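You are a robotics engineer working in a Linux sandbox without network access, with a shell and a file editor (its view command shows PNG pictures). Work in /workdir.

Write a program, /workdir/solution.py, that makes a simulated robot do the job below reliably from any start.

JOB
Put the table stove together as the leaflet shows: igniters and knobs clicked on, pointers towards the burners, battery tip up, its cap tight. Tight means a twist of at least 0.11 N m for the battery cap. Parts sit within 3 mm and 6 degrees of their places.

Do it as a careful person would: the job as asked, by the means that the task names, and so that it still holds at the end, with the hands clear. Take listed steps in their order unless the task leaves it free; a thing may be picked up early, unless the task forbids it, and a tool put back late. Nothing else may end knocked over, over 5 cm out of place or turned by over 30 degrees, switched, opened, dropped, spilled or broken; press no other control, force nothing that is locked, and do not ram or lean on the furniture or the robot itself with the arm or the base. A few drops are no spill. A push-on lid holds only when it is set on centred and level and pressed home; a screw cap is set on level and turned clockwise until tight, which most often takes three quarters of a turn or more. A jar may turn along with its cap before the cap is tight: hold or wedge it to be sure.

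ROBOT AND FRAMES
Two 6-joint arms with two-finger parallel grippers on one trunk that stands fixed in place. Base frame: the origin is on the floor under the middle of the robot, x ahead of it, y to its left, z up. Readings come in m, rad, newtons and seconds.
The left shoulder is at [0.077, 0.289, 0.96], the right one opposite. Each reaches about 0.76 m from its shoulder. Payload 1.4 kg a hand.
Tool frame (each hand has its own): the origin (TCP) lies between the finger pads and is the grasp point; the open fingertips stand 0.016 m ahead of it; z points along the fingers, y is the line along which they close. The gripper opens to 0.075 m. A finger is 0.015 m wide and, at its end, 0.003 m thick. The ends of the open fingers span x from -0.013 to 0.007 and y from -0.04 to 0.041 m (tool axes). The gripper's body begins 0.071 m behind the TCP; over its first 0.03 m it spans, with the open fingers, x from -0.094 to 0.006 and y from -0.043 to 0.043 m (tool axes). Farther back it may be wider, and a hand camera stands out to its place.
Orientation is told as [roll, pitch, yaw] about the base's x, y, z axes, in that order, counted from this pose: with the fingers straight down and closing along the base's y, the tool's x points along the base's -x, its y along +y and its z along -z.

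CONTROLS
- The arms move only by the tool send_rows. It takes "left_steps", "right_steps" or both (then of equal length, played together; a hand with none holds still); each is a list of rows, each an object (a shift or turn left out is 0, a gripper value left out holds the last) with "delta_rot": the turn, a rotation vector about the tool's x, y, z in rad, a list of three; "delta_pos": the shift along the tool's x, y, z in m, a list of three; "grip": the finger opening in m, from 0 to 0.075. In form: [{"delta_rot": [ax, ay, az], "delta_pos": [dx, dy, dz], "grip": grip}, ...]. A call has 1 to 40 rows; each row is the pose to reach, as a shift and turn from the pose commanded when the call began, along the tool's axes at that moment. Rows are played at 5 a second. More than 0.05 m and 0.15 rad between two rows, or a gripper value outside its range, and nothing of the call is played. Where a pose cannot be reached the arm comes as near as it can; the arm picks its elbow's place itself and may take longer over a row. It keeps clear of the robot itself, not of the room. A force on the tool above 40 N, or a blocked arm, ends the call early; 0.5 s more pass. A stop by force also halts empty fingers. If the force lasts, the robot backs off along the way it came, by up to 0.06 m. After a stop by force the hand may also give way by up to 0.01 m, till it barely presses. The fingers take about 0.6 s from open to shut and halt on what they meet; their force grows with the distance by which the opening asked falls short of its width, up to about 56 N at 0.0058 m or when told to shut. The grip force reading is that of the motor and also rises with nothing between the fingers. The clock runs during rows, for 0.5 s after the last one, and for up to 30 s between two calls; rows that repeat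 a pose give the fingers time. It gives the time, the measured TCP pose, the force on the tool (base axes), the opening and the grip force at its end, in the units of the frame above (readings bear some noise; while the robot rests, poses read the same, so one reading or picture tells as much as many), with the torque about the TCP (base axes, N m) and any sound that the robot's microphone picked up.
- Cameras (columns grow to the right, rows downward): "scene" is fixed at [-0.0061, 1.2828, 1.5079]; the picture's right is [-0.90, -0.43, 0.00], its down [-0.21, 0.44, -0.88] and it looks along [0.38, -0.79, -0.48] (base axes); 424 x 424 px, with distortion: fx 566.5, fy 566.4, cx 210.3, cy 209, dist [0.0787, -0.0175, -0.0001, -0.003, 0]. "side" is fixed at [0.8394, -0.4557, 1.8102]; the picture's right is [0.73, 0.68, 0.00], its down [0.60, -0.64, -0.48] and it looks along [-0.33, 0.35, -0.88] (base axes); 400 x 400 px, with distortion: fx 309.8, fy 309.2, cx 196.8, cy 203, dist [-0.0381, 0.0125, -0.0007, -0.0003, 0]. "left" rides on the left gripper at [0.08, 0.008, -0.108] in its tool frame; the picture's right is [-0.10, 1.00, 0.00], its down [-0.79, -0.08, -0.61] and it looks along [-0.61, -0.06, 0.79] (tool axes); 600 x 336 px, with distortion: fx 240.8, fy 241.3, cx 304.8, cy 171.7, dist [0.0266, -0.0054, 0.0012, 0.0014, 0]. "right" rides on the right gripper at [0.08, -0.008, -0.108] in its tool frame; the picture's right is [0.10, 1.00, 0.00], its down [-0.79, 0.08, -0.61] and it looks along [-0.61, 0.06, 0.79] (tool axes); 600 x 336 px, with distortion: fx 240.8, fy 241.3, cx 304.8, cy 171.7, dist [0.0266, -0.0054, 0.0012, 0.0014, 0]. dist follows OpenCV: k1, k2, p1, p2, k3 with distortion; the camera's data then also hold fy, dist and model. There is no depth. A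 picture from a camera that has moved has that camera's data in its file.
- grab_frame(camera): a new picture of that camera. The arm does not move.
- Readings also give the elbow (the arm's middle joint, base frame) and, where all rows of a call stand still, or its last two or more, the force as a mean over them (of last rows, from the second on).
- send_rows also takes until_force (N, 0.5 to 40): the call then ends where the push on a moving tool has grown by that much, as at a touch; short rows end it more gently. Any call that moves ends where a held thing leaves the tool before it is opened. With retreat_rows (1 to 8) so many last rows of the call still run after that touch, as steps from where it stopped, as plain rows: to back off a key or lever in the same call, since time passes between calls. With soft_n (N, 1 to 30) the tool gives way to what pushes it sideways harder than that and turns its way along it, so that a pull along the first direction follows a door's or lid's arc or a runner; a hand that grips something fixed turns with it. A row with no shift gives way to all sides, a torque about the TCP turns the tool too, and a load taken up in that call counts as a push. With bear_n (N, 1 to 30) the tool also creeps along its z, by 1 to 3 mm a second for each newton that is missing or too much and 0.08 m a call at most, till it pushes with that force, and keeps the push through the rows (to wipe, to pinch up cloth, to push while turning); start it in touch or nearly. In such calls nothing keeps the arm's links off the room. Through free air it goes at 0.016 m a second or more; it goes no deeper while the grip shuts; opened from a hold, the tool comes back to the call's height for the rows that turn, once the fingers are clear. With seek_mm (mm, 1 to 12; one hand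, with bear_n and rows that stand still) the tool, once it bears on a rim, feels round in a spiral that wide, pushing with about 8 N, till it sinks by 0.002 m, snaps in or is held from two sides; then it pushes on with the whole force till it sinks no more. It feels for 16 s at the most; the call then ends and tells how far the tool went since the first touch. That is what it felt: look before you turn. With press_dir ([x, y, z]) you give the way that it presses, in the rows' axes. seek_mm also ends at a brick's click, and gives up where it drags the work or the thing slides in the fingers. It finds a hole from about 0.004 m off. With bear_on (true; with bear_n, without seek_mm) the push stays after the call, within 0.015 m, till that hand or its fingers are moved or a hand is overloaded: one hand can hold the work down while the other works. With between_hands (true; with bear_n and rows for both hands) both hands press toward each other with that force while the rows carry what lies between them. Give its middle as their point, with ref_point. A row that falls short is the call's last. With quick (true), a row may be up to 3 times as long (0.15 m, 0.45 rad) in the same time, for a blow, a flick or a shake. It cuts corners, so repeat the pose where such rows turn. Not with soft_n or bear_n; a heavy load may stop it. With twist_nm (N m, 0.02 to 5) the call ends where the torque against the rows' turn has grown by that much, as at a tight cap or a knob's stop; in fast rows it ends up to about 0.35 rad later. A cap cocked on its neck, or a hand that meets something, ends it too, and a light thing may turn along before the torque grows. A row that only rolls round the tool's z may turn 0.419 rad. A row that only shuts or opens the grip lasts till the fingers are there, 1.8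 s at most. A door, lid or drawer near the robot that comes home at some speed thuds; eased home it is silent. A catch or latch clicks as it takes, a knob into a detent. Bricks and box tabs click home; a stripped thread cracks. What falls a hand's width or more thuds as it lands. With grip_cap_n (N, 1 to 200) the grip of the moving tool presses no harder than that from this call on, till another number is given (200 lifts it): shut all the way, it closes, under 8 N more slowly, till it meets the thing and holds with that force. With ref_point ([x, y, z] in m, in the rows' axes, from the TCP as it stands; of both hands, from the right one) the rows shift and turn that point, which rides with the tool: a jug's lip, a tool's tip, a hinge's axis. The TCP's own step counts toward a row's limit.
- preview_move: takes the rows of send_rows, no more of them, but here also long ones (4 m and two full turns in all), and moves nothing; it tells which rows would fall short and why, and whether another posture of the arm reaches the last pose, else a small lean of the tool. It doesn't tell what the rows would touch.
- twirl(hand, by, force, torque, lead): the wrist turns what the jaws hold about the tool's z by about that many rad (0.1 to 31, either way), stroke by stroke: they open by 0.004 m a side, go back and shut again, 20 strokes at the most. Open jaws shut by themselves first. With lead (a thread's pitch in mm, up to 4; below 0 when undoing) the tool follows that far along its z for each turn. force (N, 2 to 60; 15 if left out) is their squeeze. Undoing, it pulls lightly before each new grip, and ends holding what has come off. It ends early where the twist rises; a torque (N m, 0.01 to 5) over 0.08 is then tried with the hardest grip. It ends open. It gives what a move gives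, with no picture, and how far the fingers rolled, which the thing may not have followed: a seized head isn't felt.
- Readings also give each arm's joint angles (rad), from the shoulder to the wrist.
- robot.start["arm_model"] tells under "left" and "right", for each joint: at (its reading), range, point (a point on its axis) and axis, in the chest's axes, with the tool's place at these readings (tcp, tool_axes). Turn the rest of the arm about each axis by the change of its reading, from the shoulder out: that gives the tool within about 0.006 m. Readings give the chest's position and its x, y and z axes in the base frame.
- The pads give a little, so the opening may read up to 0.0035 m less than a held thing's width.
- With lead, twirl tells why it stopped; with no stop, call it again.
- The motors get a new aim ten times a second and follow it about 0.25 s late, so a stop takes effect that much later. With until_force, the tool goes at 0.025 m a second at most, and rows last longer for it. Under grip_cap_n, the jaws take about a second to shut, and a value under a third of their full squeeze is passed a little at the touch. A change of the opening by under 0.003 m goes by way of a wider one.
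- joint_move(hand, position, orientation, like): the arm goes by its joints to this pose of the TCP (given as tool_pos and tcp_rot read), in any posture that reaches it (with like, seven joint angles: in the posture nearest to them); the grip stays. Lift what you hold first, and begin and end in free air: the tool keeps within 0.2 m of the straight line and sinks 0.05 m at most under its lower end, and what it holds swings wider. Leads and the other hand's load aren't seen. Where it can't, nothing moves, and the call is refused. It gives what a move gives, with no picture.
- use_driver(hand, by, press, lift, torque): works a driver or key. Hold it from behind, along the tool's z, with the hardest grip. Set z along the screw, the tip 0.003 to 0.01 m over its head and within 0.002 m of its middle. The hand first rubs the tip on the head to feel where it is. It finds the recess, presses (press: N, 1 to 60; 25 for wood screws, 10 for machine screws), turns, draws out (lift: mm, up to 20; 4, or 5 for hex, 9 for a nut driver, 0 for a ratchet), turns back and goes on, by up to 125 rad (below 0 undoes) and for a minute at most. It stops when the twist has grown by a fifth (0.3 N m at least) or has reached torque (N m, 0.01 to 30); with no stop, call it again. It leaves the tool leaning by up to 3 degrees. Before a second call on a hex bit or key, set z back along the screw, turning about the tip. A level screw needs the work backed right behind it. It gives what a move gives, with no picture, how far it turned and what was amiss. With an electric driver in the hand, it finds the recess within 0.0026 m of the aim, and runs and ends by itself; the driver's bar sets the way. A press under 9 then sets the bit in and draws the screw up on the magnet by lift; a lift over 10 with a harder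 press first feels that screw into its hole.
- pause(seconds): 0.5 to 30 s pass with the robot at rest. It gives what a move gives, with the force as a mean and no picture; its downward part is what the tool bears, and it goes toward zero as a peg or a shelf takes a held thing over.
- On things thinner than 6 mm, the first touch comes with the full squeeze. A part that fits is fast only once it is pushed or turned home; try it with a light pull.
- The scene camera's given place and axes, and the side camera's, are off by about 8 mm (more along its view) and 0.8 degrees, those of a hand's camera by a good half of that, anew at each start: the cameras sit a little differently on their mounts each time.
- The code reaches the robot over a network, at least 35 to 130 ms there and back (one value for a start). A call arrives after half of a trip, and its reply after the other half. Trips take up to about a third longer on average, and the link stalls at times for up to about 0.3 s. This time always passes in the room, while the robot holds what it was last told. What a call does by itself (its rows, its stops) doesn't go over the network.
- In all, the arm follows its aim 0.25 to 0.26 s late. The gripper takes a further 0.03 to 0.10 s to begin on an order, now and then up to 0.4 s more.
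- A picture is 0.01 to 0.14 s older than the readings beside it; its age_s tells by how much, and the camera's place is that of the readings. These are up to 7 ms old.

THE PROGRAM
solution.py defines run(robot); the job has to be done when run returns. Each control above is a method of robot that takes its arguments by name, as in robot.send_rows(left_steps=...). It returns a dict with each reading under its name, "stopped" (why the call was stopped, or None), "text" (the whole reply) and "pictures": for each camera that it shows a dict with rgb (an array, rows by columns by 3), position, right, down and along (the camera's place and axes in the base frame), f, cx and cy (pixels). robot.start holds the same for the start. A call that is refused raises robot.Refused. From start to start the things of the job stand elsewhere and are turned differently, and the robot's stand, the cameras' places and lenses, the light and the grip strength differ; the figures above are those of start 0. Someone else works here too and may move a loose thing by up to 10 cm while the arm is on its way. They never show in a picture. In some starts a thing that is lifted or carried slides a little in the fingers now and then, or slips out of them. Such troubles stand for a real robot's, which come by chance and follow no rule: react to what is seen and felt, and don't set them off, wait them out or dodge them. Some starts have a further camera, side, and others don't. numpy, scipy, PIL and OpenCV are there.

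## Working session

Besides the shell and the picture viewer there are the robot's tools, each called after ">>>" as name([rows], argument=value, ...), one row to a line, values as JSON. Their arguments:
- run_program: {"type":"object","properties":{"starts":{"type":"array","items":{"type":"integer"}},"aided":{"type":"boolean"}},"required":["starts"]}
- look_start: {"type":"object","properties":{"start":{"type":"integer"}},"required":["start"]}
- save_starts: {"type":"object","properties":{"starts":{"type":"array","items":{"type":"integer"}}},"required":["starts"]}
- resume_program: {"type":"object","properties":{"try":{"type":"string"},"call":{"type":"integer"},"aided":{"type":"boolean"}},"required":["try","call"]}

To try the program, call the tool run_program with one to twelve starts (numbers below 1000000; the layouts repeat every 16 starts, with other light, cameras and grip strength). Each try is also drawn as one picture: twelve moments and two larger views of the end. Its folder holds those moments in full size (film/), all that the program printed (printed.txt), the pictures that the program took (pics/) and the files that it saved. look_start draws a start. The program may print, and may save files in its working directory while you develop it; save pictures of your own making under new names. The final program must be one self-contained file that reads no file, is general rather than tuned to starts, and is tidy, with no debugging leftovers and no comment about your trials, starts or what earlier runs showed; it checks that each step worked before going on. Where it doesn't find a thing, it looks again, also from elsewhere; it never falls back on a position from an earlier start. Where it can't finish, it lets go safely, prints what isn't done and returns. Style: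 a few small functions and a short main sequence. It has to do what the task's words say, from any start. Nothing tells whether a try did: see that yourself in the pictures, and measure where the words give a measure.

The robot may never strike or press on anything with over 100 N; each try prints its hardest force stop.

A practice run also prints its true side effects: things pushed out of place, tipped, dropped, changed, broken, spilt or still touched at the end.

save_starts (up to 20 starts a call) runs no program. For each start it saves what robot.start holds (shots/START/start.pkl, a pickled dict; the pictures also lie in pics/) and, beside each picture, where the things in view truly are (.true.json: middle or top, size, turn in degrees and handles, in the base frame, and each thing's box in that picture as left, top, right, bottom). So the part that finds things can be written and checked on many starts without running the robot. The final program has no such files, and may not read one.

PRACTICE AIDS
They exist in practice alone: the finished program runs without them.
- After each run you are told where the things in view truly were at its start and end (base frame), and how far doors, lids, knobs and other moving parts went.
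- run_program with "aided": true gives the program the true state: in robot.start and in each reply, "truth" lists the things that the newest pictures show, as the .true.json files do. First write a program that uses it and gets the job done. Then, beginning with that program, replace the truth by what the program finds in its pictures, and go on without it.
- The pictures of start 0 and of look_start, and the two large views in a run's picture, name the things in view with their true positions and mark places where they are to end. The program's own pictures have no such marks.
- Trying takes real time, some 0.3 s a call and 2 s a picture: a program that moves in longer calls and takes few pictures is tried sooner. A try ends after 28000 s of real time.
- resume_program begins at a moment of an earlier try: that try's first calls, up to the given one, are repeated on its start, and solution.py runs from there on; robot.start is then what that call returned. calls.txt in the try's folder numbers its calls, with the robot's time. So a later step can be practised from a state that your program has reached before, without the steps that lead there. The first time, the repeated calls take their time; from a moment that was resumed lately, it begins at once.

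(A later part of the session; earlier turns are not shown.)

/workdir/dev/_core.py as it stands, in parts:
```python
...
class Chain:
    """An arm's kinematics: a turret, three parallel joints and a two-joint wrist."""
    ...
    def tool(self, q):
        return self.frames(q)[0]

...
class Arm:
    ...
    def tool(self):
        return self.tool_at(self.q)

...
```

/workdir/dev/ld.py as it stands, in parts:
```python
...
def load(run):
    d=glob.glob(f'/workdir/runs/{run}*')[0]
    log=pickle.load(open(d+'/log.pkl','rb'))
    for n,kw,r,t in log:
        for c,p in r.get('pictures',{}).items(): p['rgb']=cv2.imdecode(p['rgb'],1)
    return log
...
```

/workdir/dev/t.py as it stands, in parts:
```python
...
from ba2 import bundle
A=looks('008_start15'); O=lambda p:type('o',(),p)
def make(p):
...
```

```bash
cd /workdir; cat src/40_hand.py src/50_arm.py src/60_scene.py src/70_plan.py
```

```text
# ---------------------------------------------------------------- the hand

OPEN = 0.075
# Cuts through a finger, in mm: z, x of its front and of its back, its thickness in front, its set-back behind.
FINGER = np.array([(15.3, 6.1, -4.9, 2.9, 0), (8, 5.7, -11.8, 4.45, 0), (0, 5.3, -19, 6.2, 0.1),
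                   (-8, 4.9, -27, 7.85, 0.8), (-18, 4.3, -36.5, 12.3, 1.5), (-30, 3.7, -48, 18.05, 1.5),
                   (-42, 3, -59.5, 23.8, 1.5), (-49, 2.6, -66, 26.55, 1.5)]) * MM


def finger_corners(gap):
    """By finger and cut, the corners front outside, back inside, front inside and back outside."""
    z, front, back, thick, set_back = FINGER.T
    corners = np.stack([np.c_[front, thick, z], np.c_[back, set_back, z],
                        np.c_[front, 0 * z, z], np.c_[back, set_back + 3 * MM, z]], 1) + gap / 2 * LEFT
    return np.stack([corners, corners * [1, -1, 1]])


def lattice(*spans):
    return np.stack(np.meshgrid(*(np.linspace(*span) for span in spans)), -1).reshape(-1, 3) * MM


def hand_points(gap):
    """Points all over the hand in the tool frame, and the room that each of them wants."""
    corners = finger_corners(gap)
    corners = np.concatenate([corners, (corners[:, 1:] + corners[:, :-1]) / 2], 1)
    fingers = np.concatenate([corners, (corners[:, :, :2] + corners[:, :, 1::-1]) / 2], 2).reshape(-1, 3)
    body = lattice((-94, 6, 6), (-48, 48, 5), (-105, -68, 2))
    camera = lattice((64, 96, 3), (-22, 22, 4), (-124, -94, 2))
    wrist = lattice((-75, -10, 2), (-35, 35, 2), (-200, -140, 2))
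    points = np.vstack([fingers, body, camera, wrist])
    return points, np.clip(0.07 * (0.012 - points[:, 2]), 0, 0.005)


class FingerOutline:
    """The outline of the open fingers as their camera sees it."""
    dark = True

    def __init__(self, gap):
        rows = []
        for finger, side in zip(finger_corners(gap), (1, -1)):
            for line, outward in ((finger[:, 0], side * LEFT), (finger[:5, 1], -side * LEFT)):
                rows += [(a + (b - a) * t, (b - a) / 6, outward) for a, b in zip(line, line[1:]) for t in np.arange(0.5, 6) / 6]
        self.rows = np.swapaxes(rows, 0, 1)

    def edges(self, eye):
        return self.rows

    def hides(self, points, eye):
        return np.zeros(len(points), bool)


def mask_hand(view, tool, gap):
    corners, half = finger_corners(gap), max(gap / 2 + 0.027, 0.056) / MM
    pieces = [finger[i:i + 2].reshape(-1, 3) for finger in corners for i in range(len(FINGER) - 1)]
    hand = np.zeros_like(view.free)
    for piece in [*pieces, lattice((-3, 4, 2), (-half, half, 2), (-85, -48.5, 2))]:
        cv2.fillConvexPoly(hand, cv2.convexHull(np.round(view.pixel(carry(tool, piece))).astype(np.int32)), 1)
    view.free[cv2.dilate(hand, cv2.getStructuringElement(cv2.MORPH_ELLIPSE, (7, 7))) > 0] = 0


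def true_mount(picture, mount, gap):
    """The camera's pose in the tool frame as the fingers' outline tells it, and how well that outline was met."""
    fingers = SimpleNamespace(shape=FingerOutline(gap), pose=np.eye(4))
    found = fit(View(picture, mount), [fingers], mount[:3, 3], spread(5, 0.4), tries=12)
    return inverse(nudged(np.eye(4), found.step, mount[:3, 3])) @ mount, found.support


# ---------------------------------------------------------------- the arms

class Trouble(Exception):
    """A step did not work out."""


class Chain:
    """An arm's kinematics: a turret, three parallel joints and a two-joint wrist."""
    USED = [0, 1, 3, 4, 5, 6]

    def __init__(self, start, side):
        model, chest = start["arm_model"][side], pose(start["chest position"], np.array(start["chest axes"]).T)
        self.limits, self.zero = np.array(model["range"])[self.USED], np.array(model["at"])[self.USED]
        self.points = carry(chest, model["point"])[self.USED]
        self.axes = unit(np.array(model["axis"])[self.USED] @ chest[:3, :3].T)
        self.tip = chest @ pose(model["tcp"], Rotation.from_matrix(np.array(model["tool_axes"]).T).as_matrix())
        straight = np.array([0, 0, 0, 0, np.pi / 2, 0])
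        self.tip, self.points, self.axes = self.frames(straight)
        self.zero, self.foot = straight, self.points[0]
        point, axis = self.points[5], self.axes[5]
        self.wrist = point + axis * ((self.points[4] - point) @ axis)
        self.links = np.diff(self.flat(np.vstack([self.points[1:4], self.wrist])))
        self.limits[2, 0] = 0.2 - np.angle(self.links[1] / self.links[0])

    @staticmethod
    def flat(v):
        return v[..., 2] + 1j * v[..., 0]

    def frames(self, q):
        """The tool's pose, and a point and the direction of each joint's axis."""
        T, points, axes = np.eye(4), [], []
        for point, axis, angle in zip(self.points, self.axes, q - self.zero):
            points.append(carry(T, point))
            axes.append(T[:3, :3] @ axis)
            T = T @ pose(point, axis * angle) @ pose(-point)
        return T @ self.tip, np.array(points), np.array(axes)

    def tool(self, q):
        return self.frames(q)[0]

    def joints(self, tools):
        """The joint angles for a stack of tool poses, elbow up."""
        flat, (upper, fore, last), moved = self.flat, self.links, tools @ inverse(self.tip)
        wrist = (moved[:, :3] @ np.r_[self.wrist, 1]) - self.foot
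        heading = np.arctan2(wrist[:, 1], wrist[:, 0])
        turned = (turns(UP, -heading) @ moved)[:, :3, :3]
        roll_axis = turned @ self.axes[5]
        swing = np.arcsin(np.clip(roll_axis @ np.cross(self.axes[4], self.axes[5]), -1, 1))
        pitch = np.angle(flat(roll_axis) / flat(self.axes[5]) * -1j) + np.pi / 2
        span = wrist[:, 2] + 1j * norm(wrist[:, :2]) - flat(self.points[1] - self.foot) - last * np.exp(1j * pitch)
        bend = np.arccos(np.clip((abs(span) ** 2 - abs(upper) ** 2 - abs(fore) ** 2) / (2 * abs(upper * fore)), -1, 1))
        elbow = bend - np.angle(fore / upper)
        shoulder = np.angle(span / (upper + fore * np.exp(1j * elbow)))
        rest = (turns(self.axes[4], -swing) @ turns(LEFT, -pitch))[:, :3, :3] @ turned
        return np.c_[heading * self.axes[0, 2], shoulder, elbow, pitch - shoulder - elbow,
                     swing + np.pi / 2, rotvec(rest) @ self.axes[5]]

    def sag(self, q):
        """How far the joints give under the arm's weight without their readings showing it."""
        tool, points, axes = self.frames(q)
        masses = np.array([(points[1] + points[2]) / 2, (points[2] + points[3]) / 2, *points[4:], carry(tool, [-0.03, 0, -0.1])])
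        weights = np.triu(np.ones((6, 5)), -1) * [9.8, 8.8, 3.9, 3.4, 6.9]
        torques = np.einsum("jm,jmi,ji->j", weights, np.cross(UP, masses - points[:, None]), axes)
        return torques * [0, 1.45, -0.5, 10.8, 12.2, 0] * 0.001

    def room(self, q):
        """How far the joint nearest to a limit is from it."""
        return np.minimum(q - self.limits[:, 0], self.limits[:, 1] - q).min(-1)


class Arm:
    """One arm. Its joints stick, and trail their aim by `droop` plus or minus `friction`.

    `error` separates its readings from its true pose: joint offsets, a step at the foot, a step at the hand,
    and joint offsets that pass as the arm moves. Pictures of the stove keep it up to date.
    """
    PASSING = np.diag([1.2, 1.2, 1.2, 2, 2, 2]) ** 2 * 1e-6
    BACKLASH, SLACK, FRICTION = np.array([[3.6, 1.5, 0.7, 0.6, 2.5, 1.5], [3, 17, 12, 10, 6, 7], [10, 27, 18, 16, 16, 16]]) * 0.001

    def __init__(self, robot, side):
        self.robot, self.side, self.chain = robot, side, Chain(robot.start, side)
        self.error = np.zeros(24)
        self.cov = block_diag(np.eye(6) * 0.03 ** 2, spread([20, 20, 1.5], [0.5, 0.5, 3]), spread(1.4, 0.4), self.PASSING)
        self.droop, self.friction, self.grey, self.aim = np.zeros(6), self.FRICTION, None, None
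        self.take_in(robot.start)
        self.looked_from = self.q
        self.given_mount = self.mount = inverse(self.reading) @ camera_pose(robot.start["pictures"][side])

    def take_in(self, reply):
        turn = Rotation.from_euler("xyz", reply[self.side + "_tcp_rot"]).as_matrix()
        self.locate(pose(reply[self.side + "_tool_pos"], turn) @ FINGERS_DOWN)
        self.gap, self.moment = reply[self.side + "_finger_gap"], np.array(reply[self.side + "_moment"])

    def locate(self, reading):
        """Takes in the tool's pose as read; with no aim known, the arm is taken to aim at that pose."""
        self.reading, self.aim = reading, reading if self.aim is None else self.aim
        read, aimed = self.chain.joints(np.array([reading, self.aim]))
        backlash = self.BACKLASH * np.tanh((aimed - read) / self.SLACK)
        self.q, self.trail = read + self.chain.sag(read) - backlash, aimed - read + backlash

    def corrections(self):
        joints, foot, hand, passing = self.error.reshape(4, 6)
        return joints + passing, nudged(np.eye(4), foot, self.chain.foot), pose(*hand.reshape(2, 3))

    def tool_at(self, q):
        joints, foot, wrist = self.corrections()
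        return foot @ self.chain.tool(q + joints) @ wrist

    def joints_for(self, tools):
        joints, foot, wrist = self.corrections()
        q = self.chain.joints((inverse(foot) @ tools @ inverse(wrist)).reshape(-1, 4, 4)) - joints
        return q.reshape(*tools.shape[:-2], 6)

    @property
    def tool(self):
        return self.tool_at(self.q)

    def jacobian(self, pivot):
        joints, foot, _ = self.corrections()
        _, points, axes = self.chain.frames(self.q + joints)
        axes = axes @ foot[:3, :3].T
        return np.c_[np.cross(axes, pivot - carry(foot, points)), axes].T

    def sensitivity(self, pivot):
        """The hand's step about the pivot for a change of each entry of `error`."""
        tool, by_joints = self.tool, self.jacobian(pivot)
        return np.hstack([by_joints, lever(pivot - self.chain.foot), lever(pivot - tool[:3, 3]) @ both_axes(tool), by_joints])

    def doubt(self, pivot):
        H = self.sensitivity(pivot)
        return H @ self.cov @ H.T

    def correct(self, found, pivot):
        """Takes in that something fixed appeared moved by found.step."""
        seen_from, prior = inverse(nudged(np.eye(4), found.step, pivot)) @ self.tool, self.doubt(pivot)
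        gain = self.cov @ self.sensitivity(pivot).T @ np.linalg.inv(prior)
        for _ in range(3):
            self.error += gain @ step_between(self.tool, seen_from, pivot)
        self.cov -= gain @ (prior - found.cov) @ gain.T
        self.cov = (self.cov + self.cov.T) / 2

    def send(self, aims, grip=None, **options):
        """Plays the aims, with further rows where two of them lie too far apart, until a call is stopped."""
        poses = [self.aim]
        for aim in aims:
            last = poses[-1]
            step = step_between(last, aim, last[:3, 3])
            count = int(max(norm(step[:3]) / 0.048, norm(step[3:]) / 0.146)) + 1
            poses += [nudged(last, step * (k + 1) / count, last[:3, 3]) for k in range(count)]
        for first in range(1, len(poses), 40):
            shifts = inverse(self.aim) @ poses[first:first + 40]
            rows = [{"delta_pos": T[:3, 3].tolist(), "delta_rot": rotvec(T).tolist(),
                     **({} if grip is None else {"grip": float(np.clip(grip, 0, OPEN))})} for T in shifts]
            reply = self.robot.send_rows(**{self.side + "_steps": rows}, **options)
            self.aim = None if reply["stopped"] or "bear_n" in options else self.aim @ shifts[-1]
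            self.take_in(reply)
            if reply["stopped"]:
                break
        return reply

    def aim_for(self, q, motion=np.zeros(6)):
        """The aim that brings the joints to q at the end of this motion."""
        q = q - self.chain.sag(q) + self.droop + self.friction * np.clip(motion / 0.002, -1, 1)
        return self.chain.tool(np.clip(q, self.chain.limits[:, 0], self.chain.limits[:, 1]))

    def learn(self, goal, motion):
        miss = np.where(abs(motion) > 0.002, np.clip(goal - self.q, -0.012, 0.012), 0)
        self.droop = np.clip(self.droop + 0.4 * miss, -0.03, 0.03)
        self.friction = np.clip(self.friction + 0.2 * miss * np.sign(motion), 0.6 * self.FRICTION, 1.7 * self.FRICTION)

    def follow(self, path, grip=None, stride=0.04, rest=1, **options):
        """Moves through the joint angles of the path."""
        aims, last = [], self.q
        for q in path:
            step = step_between(self.chain.tool(last), self.chain.tool(q), self.chain.tool(last)[:3, 3])
            count = int(max(norm(step[:3]) / stride, norm(step[3:]) / 0.135, abs(q - last).max() / 0.2)) + 1
            aims += [self.aim_for(last + (q - last) * (k + 1) / count, q - last) for k in range(count)]
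            last = q
        return self.send(aims + aims[-1:] * rest, grip, **options)

    def miss(self, goal):
        step = step_between(self.tool, goal, goal[:3, 3])
        return max(norm(step[:3]), norm(step[3:]) * 0.08)

    def settle(self, goal, within, tries=4):
        """Edges up to the tool pose, learning how far the joints trail; tells whether it got there."""
        q = self.joints_for(goal)
        for _ in range(tries):
            if self.miss(goal) > within:
                motion = q - self.q
                self.follow([q], stride=0.008, rest=2)
                self.learn(q, motion)
        return self.miss(goal) < 2 * within + 0.002

    def look(self):
        picture = self.robot.grab_frame(camera=self.side)["pictures"][self.side]
        self.locate(camera_pose(picture) @ inverse(self.given_mount))
        kept = 0.85 * np.exp(-2 * norm(self.q - self.looked_from))
        fade = np.r_[np.ones(18), np.full(6, kept)]
        self.error, self.cov, self.looked_from = self.error * fade, self.cov * np.outer(fade, fade), self.q
        self.cov[18:, 18:] += (1 - kept ** 2) * self.PASSING
        return picture

    def view(self, picture):
        view = View(picture, self.tool @ self.mount, self.grey)
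        mask_hand(view, self.tool, self.gap)
        return view


# ---------------------------------------------------------------- moving about the table

def tool_facing(heading, pitch):
    """Tool poses at the origin whose fingers lean by the pitch from straight down towards the heading."""
    heading, pitch = (a.ravel() for a in np.meshgrid(heading, pitch))
    return turns(UP, heading) @ turns(LEFT, -pitch) @ FINGERS_DOWN


def lifted(tools, by):
    return pose(UP * by) @ tools


def clearance(tools, gap, things, load=None):
    """For each tool pose, how far the hand and its load keep from the table, the things and the trunk, up to 30 mm."""
    points, room = hand_points(gap)
    if load is not None:
        carried = carry(load.in_hand, load.shape.points[::3])
        points, room = np.vstack([points, carried]), np.r_[room, np.zeros(len(carried))]
    points = carry(tools.reshape(-1, 4, 4), points)
    low = points[..., 2] < PLATE_Z + 0.1
    spots = points[low]
    gaps = np.minimum(spots[:, 2] - TABLE_Z, 0.035)
    for thing in things:
        local = carry(inverse(thing.pose), spots)
        near = (local[:, 0] ** 2 + local[:, 1] ** 2 < (thing.shape.radius + 0.03) ** 2) & (local[:, 2] < thing.shape.top + 0.03)
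        gaps[near] = np.minimum(gaps[near], thing.shape.distance(local[near]))
    everywhere = np.full(low.shape, 0.035)
    everywhere[low] = gaps
    everywhere = np.minimum(everywhere, np.maximum(points[..., 0] - 0.09, abs(points[..., 1]) - 0.12))
    return (everywhere - room).min(-1).clip(None, 0.03).reshape(tools.shape[:-2])


def raised(arm, q, height):
    """Joint angles that hold the tool at the height or above, as nearly over its place at q as the arm can."""
    tool = arm.tool_at(q)
    inward = unit((arm.chain.foot - tool[:3, 3]) * [1, 1, 0])
    options = [nudged(lifted(tool, max(height - tool[2, 3], 0)), np.r_[inward * pull, np.cross(UP, inward) * -lean], tool[:3, 3])
               for lean in (0, 0.15, 0.3, 0.5) for pull in (0, 0.01, -0.01, 0.02, -0.02, 0.04, -0.04, 0.06, 0.09)]
    joints = arm.joints_for(np.array(options))
    return next((q for q in joints if arm.chain.room(q) > 0.02), q)


def route(arm, goal, things, load=None, margin=0.02):
    """The lowest path to the goal's joint angles that keeps clear of everything."""
    def slack(path):
        legs = [np.linspace(a, b, int(norm(b - a) / 0.04) + 2) for a, b in zip([arm.q, *path], path)]
        tools = np.array([arm.tool_at(q) for q in np.vstack(legs)])
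        gaps = clearance(tools, arm.gap, things, load)
        ends = [gaps[i] - 0.001 + 0.25 * norm(tools[:, :3, 3] - tools[i, :3, 3]) for i in (0, -1)]
        return (gaps - np.minimum(np.minimum(*ends), margin)).min()

    ends, tried = np.array([arm.tool[:3, 3], arm.tool_at(goal)[:3, 3]]), []
    level = max(ends[:, 2].max(), PLATE_Z + 0.04 if norm(ends[0] - ends[1]) > 0.12 else 0)
    for lift in (None, 0, 0.02, 0.04, 0.07, 0.1, 0.14, 0.18)[int(ends[:, 2].min() < level - 0.04):]:
        path = [goal] if lift is None else [raised(arm, arm.q, level + lift), raised(arm, goal, level + lift), goal]
        tried.append((slack(path), path))
        if tried[-1][0] >= 0:
            break
    return max(tried, key=lambda entry: entry[0])[1]


def vantage(arm, target, distance, things, heading=0, pitch=-20, lowest=0):
    """Joint angles from which the camera shows the target in the free part of its picture.

    The heading, counted from the arm's own, and the pitch are wishes, in degrees.
    """
    headings, pitches = np.arange(-90, 91, 15), np.arange(-25, 46, 5)
    away = target - arm.chain.foot
    tools = tool_facing(np.arctan2(away[1], away[0]) + headings * DEG, pitches * DEG)
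    tools[:, :3, 3] = target - tools[:, :3, :3] @ (arm.mount[:3, 3] + distance * np.array([-0.36, 0, 0.93]))
    joints = arm.joints_for(tools)
    cost = (abs(pitches - pitch)[:, None] + 0.25 * abs(headings - heading)).ravel().astype(float)
    usable = (arm.chain.room(joints) > 0.08) & (tools[:, 2, 3] > lowest)
    usable[usable] = clearance(tools[usable], arm.gap, things) > 0.02
    return joints[np.argmin(np.where(usable, cost, np.inf))] if usable.any() else None


# ---------------------------------------------------------------- planning grasps

HEADINGS = turns(UP, np.arange(24) * np.pi / 12)


def opening_for(kind):
    return min(kind.width + 0.02, OPEN)


def crowding(gaps):
    return np.where(gaps > -0.001, 4 * np.exp((0.002 - gaps) / 0.0025), np.inf)


@functools.cache
def grasps_of(kind):
    """Tool poses in the part's frame, by heading and by style, and what each of them costs."""
    styles, costs = [], []
    pitches = np.arange(-65, 66, 5) if kind.slender else np.arange(-30, 51, 5)
    for (rank, offset), pitch in itertools.product(enumerate(kind.offsets), pitches * DEG):
        tool = tool_facing([0], [pitch])[0]
        pinch = carry(tool, np.array([0.6 + 3 * np.clip(pitch / 0.5, -1, 1), 0, 15.3]) * MM)
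        tool[:3, 3] = offset[0] - pinch[0], offset[1], kind.tip - carry(tool, finger_corners(0)[0, 0])[:, 2].min()
        styles.append(tool)
        costs.append(((pitch - 0.1) / 0.6) ** 2 + 0.3 * (rank == 2))
    own = SimpleNamespace(shape=kind.shape, pose=pose([0.5, 0, 0.8]))
    costs = np.tile(costs + crowding(clearance(own.pose @ styles, opening_for(kind), [own])), (len(HEADINGS), 1))
    if kind.folds == 4:
        costs[np.arange(len(HEADINGS)) % 6 > 0] = np.inf
    return HEADINGS[:, None] @ np.array(styles), costs


def strain(arms, kind, T, things):
    """For each arm and each grasp on a part at this pose, how awkward it is; infinite if out of reach or blocked."""
    tools = T @ grasps_of(kind)[0]
    room = np.array([np.minimum(*(arm.chain.room(arm.joints_for(lifted(tools, up))) for up in (0, 0.025))) for arm in arms])
    reached, blocked = (room > 0.02).any(0), np.full(tools.shape[:2], np.inf)
    if reached.any():
        blocked[reached] = crowding(clearance(lifted(tools[reached], 0.003), opening_for(kind), things))
    return np.where(room > 0.02, 4 * np.exp(-room.clip(0) / 0.12) + blocked, np.inf)


def by_yaw(table):
    """The strain for each yaw at which the part may be set down."""
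    return np.array([np.roll(table, -k, axis=1) for k in range(len(HEADINGS))])


def next_leg(arms, part, seat, things, spots):
    """The arm, the grasp and the pose to carry the part to: its seat, or one of the spots for a change of grasp."""
    kind, (grasps, style), change = part.kind, grasps_of(part.kind), 4
    start = strain(arms, kind, part.pose, things) + style
    targets, ends = seat @ HEADINGS, by_yaw(strain(arms, kind, seat, things))
    if kind.folds:
        targets, ends = targets[::len(HEADINGS) // kind.folds], ends[::len(HEADINGS) // kind.folds]
    if (start + ends).min() > 2.5 * change and (spots := spots()):
        rests, onward = np.vstack([by_yaw(strain(arms, kind, spot, things)) for spot in spots]), ends
        for _ in range(2):
            via = rests + (rests + style + onward.min(0) + change).min((1, 2, 3), keepdims=True)
            onward = np.vstack([ends, via])
        targets, ends = np.vstack([targets, *(spot @ HEADINGS for spot in spots)]), onward
    target, arm, heading, way = np.unravel_index(np.argmin(start + ends), ends.shape)
    cost = (start + ends).min()
    if cost == np.inf:
        raise Trouble("no grasp brings it to its place")
    return SimpleNamespace(arm=arms[arm], grasp=grasps[heading, way], target=targets[target], cost=cost,
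                           last=norm(targets[target][:3, 3] - seat[:3, 3]) < 1e-6)


def free_spots(kind, stove, mat, things):
    """Level places on the stove's plate and on the mat where a part of this kind can be set down for a while."""
    (near, right, _), (far, left, _) = mat.shape.bars[0]
    r, spots = kind.shape.radius, []
    plate = carry(stove.pose, lattice((-108 + r / MM, 108 - r / MM, 13), (-188 + r / MM, 188 - r / MM, 25), (0, 0, 1)))
    floor = lattice(((near + r) / MM + 5, min(far - r, 0.62) / MM, 16), ((right + r) / MM + 5, (left - r) / MM - 5, 40), (750, 750, 1))
    places = np.vstack([plate, floor])
    gaps = np.min([thing.shape.distance(carry(inverse(thing.pose), places + UP * up)) for up in (0.012,)
                   for thing in things if thing is not mat and thing is not stove] + [np.full(len(places), 1.0)], 0)
    local = carry(inverse(stove.pose), places)
    beside = norm(local[:, None, :2] - STOVE.discs[:, 4:]) - STOVE.discs[:, 1]
    gaps = np.minimum(gaps, np.where(places[:, 2] > MAT_Z + 0.01, beside.min(1), STOVE.distance(local) - 0.01))
    for place in places[np.argsort(-np.minimum(gaps - r, 0.03) + 0.05 * abs(places[:, 1]))]:
        if gaps[np.argmin(norm(places - place))] > r + 0.008 and all(norm(place - spot) > 0.06 for spot in spots):
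            spots.append(place)
    return [pose(spot) for spot in spots[:30]]
```

```bash
cd /workdir; cat src/80_work.py dev/run_dev.py dev/logw.py dev/lk.py dev/jt.py dev/build.py
```

```text
# ---------------------------------------------------------------- the work

PARKED = (-0.78, 0.05, 1.65, 1.4, 1.57, 0)
# Joint angles of the left arm that together show its half of the table; the right arm mirrors them.
SURVEY = ((0.27, 0, 1.95, 1.27, 1.73, -1.12), (0.45, 0.45, 1.45, 1.42, 1.5, 0.4), (0.5, 0.75, 0.9, 1.4, 1.7, -1),
          (0.1, 0.7, 0.95, 1.4, 1.4, 1.35), (-0.05, 0.7, 0.95, 1.4, 1.74, -1.4), (-0.35, 0.75, 0.9, 1.4, 1.57, 0.9),
          (-0.65, 0.6, 1.15, 1.4, 1.46, 0.7), (-0.39, 0.22, 1.71, 1.38, 1.64, -0.38))
STEADY = spread(0.4, 0.15)


def posture(arm, q):
    return np.array(q) if arm.side == "left" else np.array(q) * [-1, 1, 1, 1, -1, -1] + [0, 0, 0, 0, np.pi, 0]


def pointer_of(view, knob):
    """By how much the knob's white line is turned from the x axis of its pose."""
    angles, light = np.arange(180) * 2 * DEG, view.rgb.mean(-1, dtype=np.float32)
    points = turns(UP, angles)[:, None, :3, 0] * np.linspace(5, 13, 9)[:, None] * MM + UP * knob.shape.top
    profile = cv2.remap(light, view.pixel(carry(knob.pose, points)).astype(np.float32), None, cv2.INTER_LINEAR).mean(1)
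    ridge = profile - np.maximum(np.roll(profile, 12), np.roll(profile, -12))
    away = wrapped(angles - angles[np.argmax(ridge)])
    weights = (abs(away) < 0.4) * (profile - profile[np.argmax(ridge)] + 0.6 * ridge.max()).clip(0)
    return angles[np.argmax(ridge)] + weights @ away / weights.sum()


def squared_up(part):
    """Levels a part that stands flat; turns a round part that leans about its own axis till its y axis is level."""
    if tilt_of(part.pose) < 4 * DEG:
        part.pose = pose(part.middle, UP * yaw_of(part.pose)) @ pose(-UP * part.shape.top / 2)
    elif not part.kind.folds:
        part.pose = part.pose @ pose(turn=UP * np.arctan2(part.pose[2, 1], part.pose[2, 0]))


class Work:
    """What the robot knows of the table, and the steps that it takes on it."""

    def __init__(self, robot):
        self.arms = [Arm(robot, side) for side in ("left", "right")]
        self.stove, self.loose, self.fitted = None, [], []
        self.mat = SimpleNamespace(shape=Shape(bars=[((150, -900, 700), (900, 900, 840))]), pose=np.eye(4))
        for arm in self.arms:
            arm.mount, _ = true_mount(robot.start["pictures"][arm.side], arm.mount, arm.gap)

    def things(self, but=None):
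        return [thing for thing in (self.stove, self.mat, *self.fitted, *self.loose) if thing is not but and thing is not None]

    def hiding(self, but=None):
        return [thing for thing in self.things(but) if thing is not self.mat]

    def go(self, arm, q, grip=None, load=None):
        for other in self.arms:
            if other is not arm and norm(other.q - posture(other, PARKED)) > 0.3:
                other.follow(route(other, posture(other, PARKED), self.things()))
        arm.follow(route(arm, q, self.things(load), load), grip)

    def look(self, arm, load=None):
        """A view from the arm's camera; what it shows of the stove corrects the arm's pose first."""
        picture, pivot = arm.look(), arm.tool[:3, 3]
        if load:
            load.pose = arm.tool @ load.in_hand
        found = fit(arm.view(picture), [self.stove, *self.fitted], pivot, arm.doubt(pivot), self.loose)
        if found.support > 0.45 and found.length > 250 and found.surprise < 6:
            arm.correct(found, pivot)
        if load:
            load.pose = arm.tool @ load.in_hand
        return arm.view(picture)

    def find_stove(self, arm):
        for x, y in ((0.52, 0), (0.44, 0), (0.6, 0), (0.52, 0.12), (0.52, -0.12)):
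            self.go(arm, vantage(arm, np.array([x, y, PLATE_Z]), 0.3, self.things(), 0, -15), OPEN)
            picture = arm.look()
            seen = stove_sighting(arm.view(picture))
            if seen is not None:
                self.stove = self.stove or SimpleNamespace(shape=STOVE, pose=pose([*seen[:2, 3], PLATE_Z], UP * yaw_of(seen)))
                pivot = self.stove.pose[:3, 3]
                start = step_between(self.stove.pose, seen, pivot)
                arm.correct(fit(arm.view(picture), [self.stove], pivot, arm.doubt(pivot), tries=0, start=start), pivot)
                arm.grey = mat_colour(arm.view(picture), self.stove)
                return
        raise Trouble("the stove was not found")

    def survey(self, arm):
        """Views of the stove from several sides, which set the arm right, and views of its half of the table."""
        views, side = [], np.sign(arm.chain.foot[1])
        for y, distance, heading, pitch in ((0.06, 0.22, 70, -15), (0.06, 0.22, -70, -5), (0.02, 0.27, 0, 30)):
            q = vantage(arm, self.stove.pose[:3, 3] + [-0.02, side * y, 0], distance, self.things(), heading, pitch)
            if q is not None:
                self.go(arm, q)
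                self.look(arm)
        for q in SURVEY:
            self.go(arm, posture(arm, q))
            views.append(self.look(arm))
        return views

    def take_stock(self):
        views = []
        for arm in self.arms:
            self.find_stove(arm)
            views += self.survey(arm)
        self.mat = mat_under(self.stove, views)
        self.loose = find_parts([kind for kind in LEAFLET for _ in kind.seats], views, [self.stove])
        for part in self.loose:
            squared_up(part)

    def plan(self, part, seat):
        things = self.things(part)
        return next_leg(self.arms, part, seat, things, lambda: free_spots(part.kind, self.stove, self.mat, things))

    def inspect(self, arm, part):
        """Looks at the part closely from two sides and takes in how it lies now."""
        views, others = [], self.hiding(part)
        for heading in (-50, 50):
            q = vantage(arm, part.middle, 0.16 + 0.8 * part.shape.radius, self.things(), heading, -10)
            if q is not None:
                self.go(arm, q, OPEN)
                views.append(self.look(arm))
        known = best_pose([Part(part.kind, part.pose, part.cov + spread(4, 3))], views, others, spread(1, 0.3))
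        fresh = candidates(part.kind, views, [likely_places(view, [part.kind]) for view in views], others, spread(1, 0.3))
        best = max([known, *fresh], key=lambda found: found.score - 0.3 * norm(found.middle - part.middle))
        if best.score < 0.3:
            raise Trouble("it is not where it was")
        part.pose, part.cov, part.score = best.pose, best.cov + spread(1, 0.5), best.score
        if part.kind is KNOB:
            part.pose = part.pose @ pose(turn=UP * pointer_of(views[-1], part))
        squared_up(part)

    def recheck(self, arm, part):
        found = part.match(arm.view(arm.look()), self.hiding(part), STEADY, 3)
        if found.score > 0.3:
            part.take_in(found, STEADY)
        return found

    def pick(self, arm, part, grasp):
        kind, up = part.kind, UP if part.lying else part.pose[:3, 2]
        above = pose(up * (0.012 + (0.015 if part.lying else part.shape.top - kind.tip)))
        self.go(arm, arm.joints_for(pose(up * 0.012) @ above @ part.pose @ grasp), min(opening_for(kind) + 0.015, OPEN))
        if self.recheck(arm, part).score < 0.3:
            raise Trouble("it has been moved")
        arm.follow([arm.joints_for(above @ part.pose @ grasp)], opening_for(kind), stride=0.008)
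        arm.settle(above @ part.pose @ grasp, 0.0025)
        arm.follow([arm.joints_for(part.pose @ grasp)], stride=0.008)
        arm.settle(part.pose @ grasp, 0.0015)
        self.recheck(arm, part)
        arm.settle(part.pose @ grasp, 0.002)
        pinch, nominal = np.array([0, 0, 0.01]), inverse(grasp)
        slip = step_between(nominal, inverse(arm.tool) @ part.pose, pinch) * [1, 0, 1, 0, 1, 0]
        arm.send([arm.aim], 0)
        part.in_hand, part.doubt = nudged(nominal, slip, pinch), spread([1.5, 0.4, 1.5], [1, 2, 1])
        arm.follow([raised(arm, arm.q, arm.tool[2, 3] + 0.025)], stride=0.01)
        if not self.holds(arm, part):
            raise Trouble("the grasp missed it")

    def holds(self, arm, part):
        return -0.0045 < arm.gap - part.kind.width < 0.003

    def measure_load(self, arm, part, view):
        """Takes in how the view shows the part between the fingers."""
        axes = both_axes(arm.tool)
        part.pose, part.cov = arm.tool @ part.in_hand, axes @ part.doubt @ axes.T
        found = part.match(view, [], spread(0.2, 0.1), 3)
        if found.score > 0.3:
            part.take_in(found, spread(0.2, 0.1))
            part.in_hand, part.doubt = inverse(arm.tool) @ part.pose, axes.T @ part.cov @ axes
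        return found

    def place(self, arm, part, target, seated):
        kind, sink = part.kind, part.kind.sink * seated

        def tool(height):
            return lifted(target, height) @ inverse(part.in_hand)

        self.go(arm, arm.joints_for(tool(sink + 0.02)), load=part)
        for height in (sink + 0.008, sink + 0.004):
            self.measure_load(arm, part, self.look(arm, part))
            arm.settle(tool(height), 0.001)
        arm.follow([arm.joints_for(tool(max(sink - 0.004, -0.001)))], stride=0.004)
        self.look(arm, part)
        if seated:
            down = (-UP @ arm.aim[:3, :3]).tolist()
            arm.send([arm.aim] * 3, bear_n=kind.press or 8, seek_mm=4, press_dir=down)
            self.look(arm, part)
        part.pose, part.cov = arm.tool @ part.in_hand, spread(2, 3)
        arm.send([arm.aim], min(kind.width + 0.014, OPEN))
        arm.follow([raised(arm, arm.q, arm.tool[2, 3] + 0.035)], stride=0.01)
        found = part.match(self.look(arm), self.hiding(part), STEADY, 3)
        part.take_in(found, STEADY)

    def fit_part(self, kind, seat):
        seat = self.stove.pose @ seat
        part = min((part for part in self.loose if part.kind is kind), key=lambda part: norm(part.middle - seat[:3, 3]))
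        for _ in range(3):
            self.inspect(self.plan(part, seat).arm, part)
            leg = self.plan(part, seat)
            self.pick(leg.arm, part, leg.grasp)
            self.place(leg.arm, part, leg.target, leg.last)
            if leg.last:
                break
        self.loose.remove(part)
        self.fitted.append(part)
        part.pose = seat


import pickle,os,time,json,traceback
def snapshot(w):
    return dict(arms=[{k:v for k,v in vars(a).items() if k!='robot' and k!='chain'} for a in w.arms],stove=w.stove.pose,mat=w.mat.shape.bars,
        **{g:[{**{k:v for k,v in vars(p).items() if k not in('kind','shape')},'name':p.kind.name} for p in getattr(w,g)] for g in('loose','fitted')})
def restore(robot,s):
    K={k.name:k for k in LEAFLET}; w=Work.__new__(Work); w.arms=[]
    for d in s['arms']:
        a=Arm(SimpleNamespace(start=s['start']),d['side']); vars(a).update(d); a.robot=robot; w.arms.append(a)
    w.stove=SimpleNamespace(shape=STOVE,pose=s['stove']); w.mat=SimpleNamespace(shape=Shape(bars=s['mat']/MM),pose=np.eye(4))
    for g in('loose','fitted'):
        setattr(w,g,[])
        for d in s[g]: p=Part(K[d['name']],None,None); vars(p).update(d); getattr(w,g).append(p)
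    return w
def instrument(robot):
    out=open('trace.txt','w',buffering=1); f=lambda v,k=1e3:' '.join('%.1f'%x for x in np.ravel(v)*k)
    def say(*a): print(robot.calls(),*a,file=out)
    robot.say=say
    def wrap(cls,name,after,before=None):
        if not hasattr(cls,name): return
        g=getattr(cls,name)
        def h(*a,**kw):
            b=before(*a,**kw) if before else None
            try: r=g(*a,**kw)
            except Trouble as e: say('TROUBLE',name,e); raise
            after(r,b,*a,**kw); return r
        setattr(cls,name,h)
    def sent(r,b,arm,aims,grip=None,**o):
        extra={k:v for k,v in r.items() if not k.startswith(('left_','right_','chest')) and k not in('text','time','pictures','stopped','stops so far') and 'allow' not in k and 'mean' not in k}
        if o or extra or r['stopped'] or grip==0: say('  send',o and {k:v for k,v in o.items() if k!='press_dir'},'t%.0f'%r['time'],'gap %.1f'%(arm.gap*1e3),'F',f(r[arm.side+'_ft_force'],1),(r['stopped'] or '')[:90],extra or '')
    wrap(Arm,'send',sent)
    wrap(Arm,'settle',lambda r,b,arm,goal,*a,**k:say('  settle',robot.calls()-b,'miss',f(step_between(goal,arm.tool,goal[:3,3])[:3]),'|',f(step_between(goal,arm.tool,goal[:3,3])[3:],1/DEG)),lambda *a,**k:robot.calls())
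    wrap(Arm,'correct',lambda r,b,arm,found,p:say('  stove %.2f len %d sur %.1f'%(found.support,found.length,found.surprise),'step',f(found.step[:3])))
    def viewed(r,b,w,arm,load=None):
        robot.note('look',arm.side,r.camera,arm.tool,arm.gap,arm.grey,[(getattr(getattr(t,'kind',None),'name','stove'),t.pose) for t in w.hiding()],load and load.kind.name)
        if load:
            S=min((w.stove.pose@s for s in load.kind.seats),key=lambda S:norm(S[:3,3]-load.pose[:3,3])); say('  held at',f(load.pose[:3,3]-S[:3,3]),'tilt %.1f'%(tilt_of(load.pose)/DEG),'gap %.1f'%(arm.gap*1e3))
    wrap(Work,'look',viewed)
    def matched(n):
        def m(r,b,w,arm,part,*a,**k):
            say('  '+n,'%.2f/%.2f sur %.1f'%(r.score,r.support,r.surprise),'step',f(r.step[:3]),'|',f(r.step[3:],1/DEG))
            robot.note('look',arm.side,arm.tool@arm.mount,arm.tool,arm.gap,arm.grey,[(part.kind.name,part.pose)],n)
        return m
    wrap(Work,'recheck',matched('recheck')); wrap(Work,'measure_load',matched('load'))
    wrap(Work,'inspect',lambda r,b,w,arm,p:say(' inspect %.2f'%p.score,'moved',f(p.middle-b),'z %.1f tilt %.0f'%(p.pose[2,3]*1e3,tilt_of(p.pose)/DEG)),lambda w,arm,p:p.middle)
    wrap(Work,'pick',lambda r,b,w,arm,p,g:say(' picked',arm.side,'pitch %.0f gap %.1f'%(np.degrees(np.arccos(-g[2,2])),arm.gap*1e3)))
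    wrap(Work,'place',lambda r,b,w,arm,p,T,s:say(' placed',s,f(p.pose[:3,3]-T[:3,3]),'tilt %.1f'%(tilt_of(p.pose)/DEG),'droop',f(arm.droop),'fr',f(arm.friction)))
    wrap(Work,'take_stock',lambda r,b,w:say('stock',len(w.loose),' '.join('%s:%.2f'%(p.kind.name[0]+p.kind.name.split()[-1][:4],p.score) for p in w.loose)))
def run(robot):
    cfg=json.load(open('/workdir/dev/cfg.json')); robot=Logged(robot); instrument(robot)
    try:
        if cfg.get('resume'):
            s=pickle.load(open('/workdir/runs/%s/cp%02d.pkl'%tuple(cfg['resume']),'rb')); robot.base=s['calls']; robot.log.append(('base',s['calls'],{},0)); w=restore(robot,s); start=s['start']; first=cfg['resume'][1]
        else: w=Work(robot); w.take_stock(); start=robot.start; first=0
        for k,(kind,seat) in enumerate((kind,seat) for kind in LEAFLET for seat in kind.seats):
            if k<first or k in cfg.get('skip',()): continue
            pickle.dump({**snapshot(w),'start':start,'calls':robot.calls()},open('cp%02d.pkl'%k,'wb'))
            if k>=cfg.get('stop',99): break
            robot.say('==',k,kind.name,'cpu %.0f'%time.process_time())
            try: w.fit_part(kind,seat)
            except Trouble as e:
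                for a in w.arms:
                    if a.gap<0.07 and a.tool[2,3]<0.9: a.send([a.aim],OPEN); a.follow([raised(a,a.q,0.9)])
            except ValueError: robot.say(traceback.format_exc()[-300:])
    finally: robot.save()
class Logged:
    """development only: records every call"""
    def __init__(s,robot):
        s._r=robot; s.base=0; s.n=0; s.start=robot.start; s.Refused=robot.Refused; s.log=[('start',{},s._pack(robot.start),time.time())]
    def _pack(s,r):
        r=dict(r); r['pictures']={c:{**p,'rgb':cv2.imencode('.jpg',p['rgb'],[cv2.IMWRITE_JPEG_QUALITY,97,cv2.IMWRITE_JPEG_SAMPLING_FACTOR,cv2.IMWRITE_JPEG_SAMPLING_FACTOR_444])[1]} for c,p in r.get('pictures',{}).items()}
        return r
    def __getattr__(s,n):
        f=getattr(s._r,n)
        def g(**kw):
            r=f(**kw); s.n+=1; s.log.append((n,kw,s._pack(r),time.time())); return r
        return g
    def calls(s): return s.base+s.n
    def note(s,*a): s.log.append(('note',a,{},time.time()))
    def save(s): pickle.dump(s.log,open('log.pkl','wb'))
from dv import *
K={k.name:k.shape for k in LEAFLET}; K['stove']=STOVE
def looks(run):
    log=load(run); out={}; k=0; pic=None
    for n,kw,r,t in log[1:]:
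        if n=='base': k=kw
        elif n!='note':
            k+=1
            if n=='grab_frame': pic=list(r['pictures'].values())[0]; kp=k; out[k]=SimpleNamespace(view=View(pic,camera_pose(pic)),things=[],tag=None)
        elif kw[0]=='look':
            _,side,cam,tool,gap,grey,things,tag=kw; v=View(pic,cam,grey); mask_hand(v,tool,gap); v.side,v.tool,v.gap=side,tool,gap
            d=dict([(f'{i}{a}',(a,T)) for i,(a,T) in enumerate(out[kp].things) if not(len(things)==1 and a==things[0][0] and norm(T[:3,3]-things[0][1][:3,3])<0.02)])
            out[kp]=SimpleNamespace(view=v,things=list(d.values())+things,tag=tag)
    return out
def crop(L,size=300,half=75,dots=True,at=(0,0,0.012)):
    v=L.view; k=size/2/half; c=v.pixel(carry(v.tool,at)) if hasattr(v,'tool') else np.array([305,205.])
    im=cv2.warpAffine(v.rgb,np.array([[-k,0,size/2+k*c[0]],[0,-k,size/2+k*c[1]]]),(size,size),flags=cv2.INTER_CUBIC)
    if dots and L.things:
        for u in size/2-k*(v.pixel(edges_in(v,[Th(K[a],T) for a,T in L.things]).points)-c): cv2.circle(im,tuple(np.round(u*16).astype(int)),13,(255,0,255),-1,cv2.LINE_AA,4)
    return im
if __name__=='__main__':
    ims=[];lab=[]; half=int(os.environ.get('H',100)); size=int(os.environ.get('S',400))
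    for spec in sys.argv[1:]:
        run,ks=spec.split(':'); A=looks(run)
        for r in ks.split(','):
            lo,hi=(r.split('-')*2)[:2]
            for k in A:
                if int(lo)<=k<=int(hi):
                    ims.append(crop(A[k],size,half,not os.environ.get('RAW')) if half else overlay(A[k].view,[Th(K[a],T) for a,T in A[k].things if not os.environ.get('RAW')],1)[::-1,::-1]); lab.append(k)
    sheet(ims,min(len(ims),1600//size if half else 3),'v/a.png',1,lab)
from dv import *
log=load(sys.argv[1]); lo,hi=int(sys.argv[2]),int(sys.argv[3]); st=log[0][2]; arms={s:Arm(SimpleNamespace(start=st),s) for s in('left','right')}; k=0
for n,kw,r,t in log[1:]:
    if n=='note': continue
    k+=1
    if n=='send_rows':
        for s,a in arms.items():
            if s+'_steps' in kw:
                rows=[a.aim@pose(x['delta_pos'],x['delta_rot']) for x in kw[s+'_steps']]; a.aim=None if r['stopped'] or 'bear_n' in kw else rows[-1]; a.take_in(r)
                if lo<=k<=hi:
                    print(k,s[0],len(rows),a.reading[:3,3],'q',a.q,'trail',(a.trail*1e3).round())
                    if len(sys.argv)>4: print(np.c_[a.chain.joints(np.array(rows)),np.array(rows)[:,:3,3]])
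import glob,sys
def core(upto='99'):
    return ''.join(open(f).read() for f in sorted(glob.glob('/workdir/src/*.py')) if f.split('/')[-1][:2]<=upto)
if __name__=='__main__':
    extra=''.join('\n'+open(f).read() for f in sys.argv[1:])
    open('/workdir/solution.py','w').write(core()+extra)
    compile(open('/workdir/solution.py').read(),'solution.py','exec')
```

```bash
cd /workdir; cat dev/dv.py dev/ld.py dev/fake.py; cat > /tmp/a.py <<'E'
import sys; sys.path.insert(0,'/workdir/dev')
from dv import *
log=load('008_start15'); seen=set()
for n,kw,r,t in log:
    for k,v in r.items():
        if k not in seen and not k.startswith(('left_','right_')) and k not in('pictures','arm_model','text'): seen.add(k); print(repr(k),str(v)[:200])
print([r['text'] for n,kw,r,t in log if 'seek_mm' in kw][0][:1500])
st=log[0][2]
L,R=Chain(st,'left'),Chain(st,'right')
q=np.array([0.27, 0, 1.95, 1.27, 1.73, -1.12]); print(L.tool(q),R.tool(q),L.limits,R.limits,sep='\n')
E
python /tmp/a.py
```

```text
import sys; sys.path.insert(0,'/workdir/dev')
import os; os.environ['OPENBLAS_NUM_THREADS']='1'
import build,pickle,time,glob,json
from ld import *
open('/workdir/dev/_core.py','w').write(build.core())
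from _core import *
np.set_printoptions(linewidth=200,suppress=True,precision=2)
def Th(shape,T): return SimpleNamespace(shape=shape,pose=T)
def overlay(view,things,k=3,others=(),color=(255,0,255),im=None):
    if im is None: im=cv2.resize(view.rgb,None,fx=k,fy=k,interpolation=cv2.INTER_CUBIC)
    if things:
        e=edges_in(view,things,others)
        for u in (view.pixel(e.points)+0.5)*k-0.5: cv2.circle(im,tuple(np.round(u*16).astype(int)),int(16*max(0.6,k/5)),color,-1,cv2.LINE_AA,4)
    return im
def zoom(view,things,size=360,others=(),margin=0.65,show=True):
    uv=view.pixel(np.vstack([carry(t.pose,t.shape.points) for t in things])); c=(uv.max(0)+uv.min(0))/2; h=max((uv.max(0)-uv.min(0)).max()*margin,20); k=size/2/h
    im=cv2.warpAffine(view.rgb,np.array([[-k,0,size/2+k*c[0]],[0,-k,size/2+k*c[1]]]),(size,size),flags=cv2.INTER_CUBIC)
    if show:
        for u in size/2-k*(view.pixel(edges_in(view,things,others).points)-c): cv2.circle(im,tuple(np.round(u*16).astype(int)),16,(255,0,255),-1,cv2.LINE_AA,4)
    return im
import pickle,cv2,glob,numpy as np
def load(run):
    d=glob.glob(f'/workdir/runs/{run}*')[0]
    log=pickle.load(open(d+'/log.pkl','rb'))
    for n,kw,r,t in log:
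        for c,p in r.get('pictures',{}).items(): p['rgb']=cv2.imdecode(p['rgb'],1)
    return log
def sheet(ims,cols,path,scale=1,labels=None):
    ims=[cv2.resize(np.ascontiguousarray(i[...,::-1]),None,fx=scale,fy=scale,interpolation=cv2.INTER_CUBIC) for i in ims]
    h=max(i.shape[0] for i in ims); w=max(i.shape[1] for i in ims)
    S=np.zeros((h*((len(ims)+cols-1)//cols),w*cols,3),np.uint8)
    for k,i in enumerate(ims):
        cv2.putText(i,str(labels[k] if labels else k),(4,16),0,0.55,(0,255,255),1)
        S[k//cols*h:k//cols*h+i.shape[0],k%cols*w:k%cols*w+i.shape[1]]=i
    cv2.imwrite(path,S)
from dv import *
class Fake:
    class Refused(Exception): pass
    def __init__(s,n):
        s.start=pickle.load(open(f'/workdir/shots/{n}/start.pkl','rb')); s.r=dict(s.start); s.T={}; s.M={}; s.t=0
        for side in ('left','right'):
            s.T[side]=pose(s.r[side+'_tool_pos'],Rotation.from_euler('xyz',s.r[side+'_tcp_rot']).as_matrix())@FINGERS_DOWN; s.M[side]=inverse(s.T[side])@camera_pose(s.r['pictures'][side])
    def send_rows(s,**kw):
        for side in s.T:
            rows=kw.get(side+'_steps')
            if rows:
                s.t+=0.2*len(rows)+0.6; T=s.T[side]=s.T[side]@pose(rows[-1]['delta_pos'],rows[-1]['delta_rot']); s.r[side+'_tool_pos']=T[:3,3]; s.r[side+'_tcp_rot']=Rotation.from_matrix((T@FINGERS_DOWN)[:3,:3]).as_euler('xyz')
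                print(side,len(rows),T[:3,3],np.degrees(s.r[side+'_tcp_rot']).round())
        return {**s.r,'stopped':None,'text':'','pictures':{}}
    def grab_frame(s,camera):
        C=s.T[camera]@s.M[camera]; return {'pictures':{camera:{**s.start['pictures'][camera],'position':C[:3,3],'right':C[:3,0],'down':C[:3,1],'along':C[:3,2]}}}
if __name__=='__main__':
    g={}; exec(open('/workdir/solution.py').read(),g); os.chdir('/tmp'); g['stove_sighting']=lambda v,o=():pose([0.5,0,0.806]); f=Fake(0); g['run'](f); print(f.t)
'stopped' None
'time' 0.0
'chest position' [0.0, -0.0002, 0.9601]
'chest axes' [[1.0, 0.0, 0.0], [0.0, 1.0, 0.0], [0.0, 0.0, 1.0]]
"right joints allow a turn about the tool's z of" [2.094, -2.094]
"left joints allow a turn about the tool's z of" [2.094, -2.094]
'taken' 
'left hand out of reach, approached as far as the arm can' row 19 (row 19: the arm would meet the other arm; short by 0.002 m and 0.07 rad)
'stops so far' 1, the hardest at 50 N
'stopped in row 9 (left hand)' the force on the tool passed its limit at 50 N (the readings are from after the stop); the commanded pose is now the measured one
'stopped in row 7 (right hand)' the held thing left the tool; the commanded pose is now the measured one
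'the right tool went since the first touch' [0.0001, -0.0003, -0.0001]
'right hand out of reach, approached as far as the arm can' row 9 (row 9: the arm would meet the robot's body; short by 0.002 m and 0.087 rad)Traceback (most recent call last):
  File "/tmp/a.py", line 7, in <module>
    print([r['text'] for n,kw,r,t in log if 'seek_mm' in kw][0][:1500])
                                            ^^^^^^^^^^^^^^^
ValueError: The truth value of an array with more than one element is ambiguous. Use a.any() or a.all()
```

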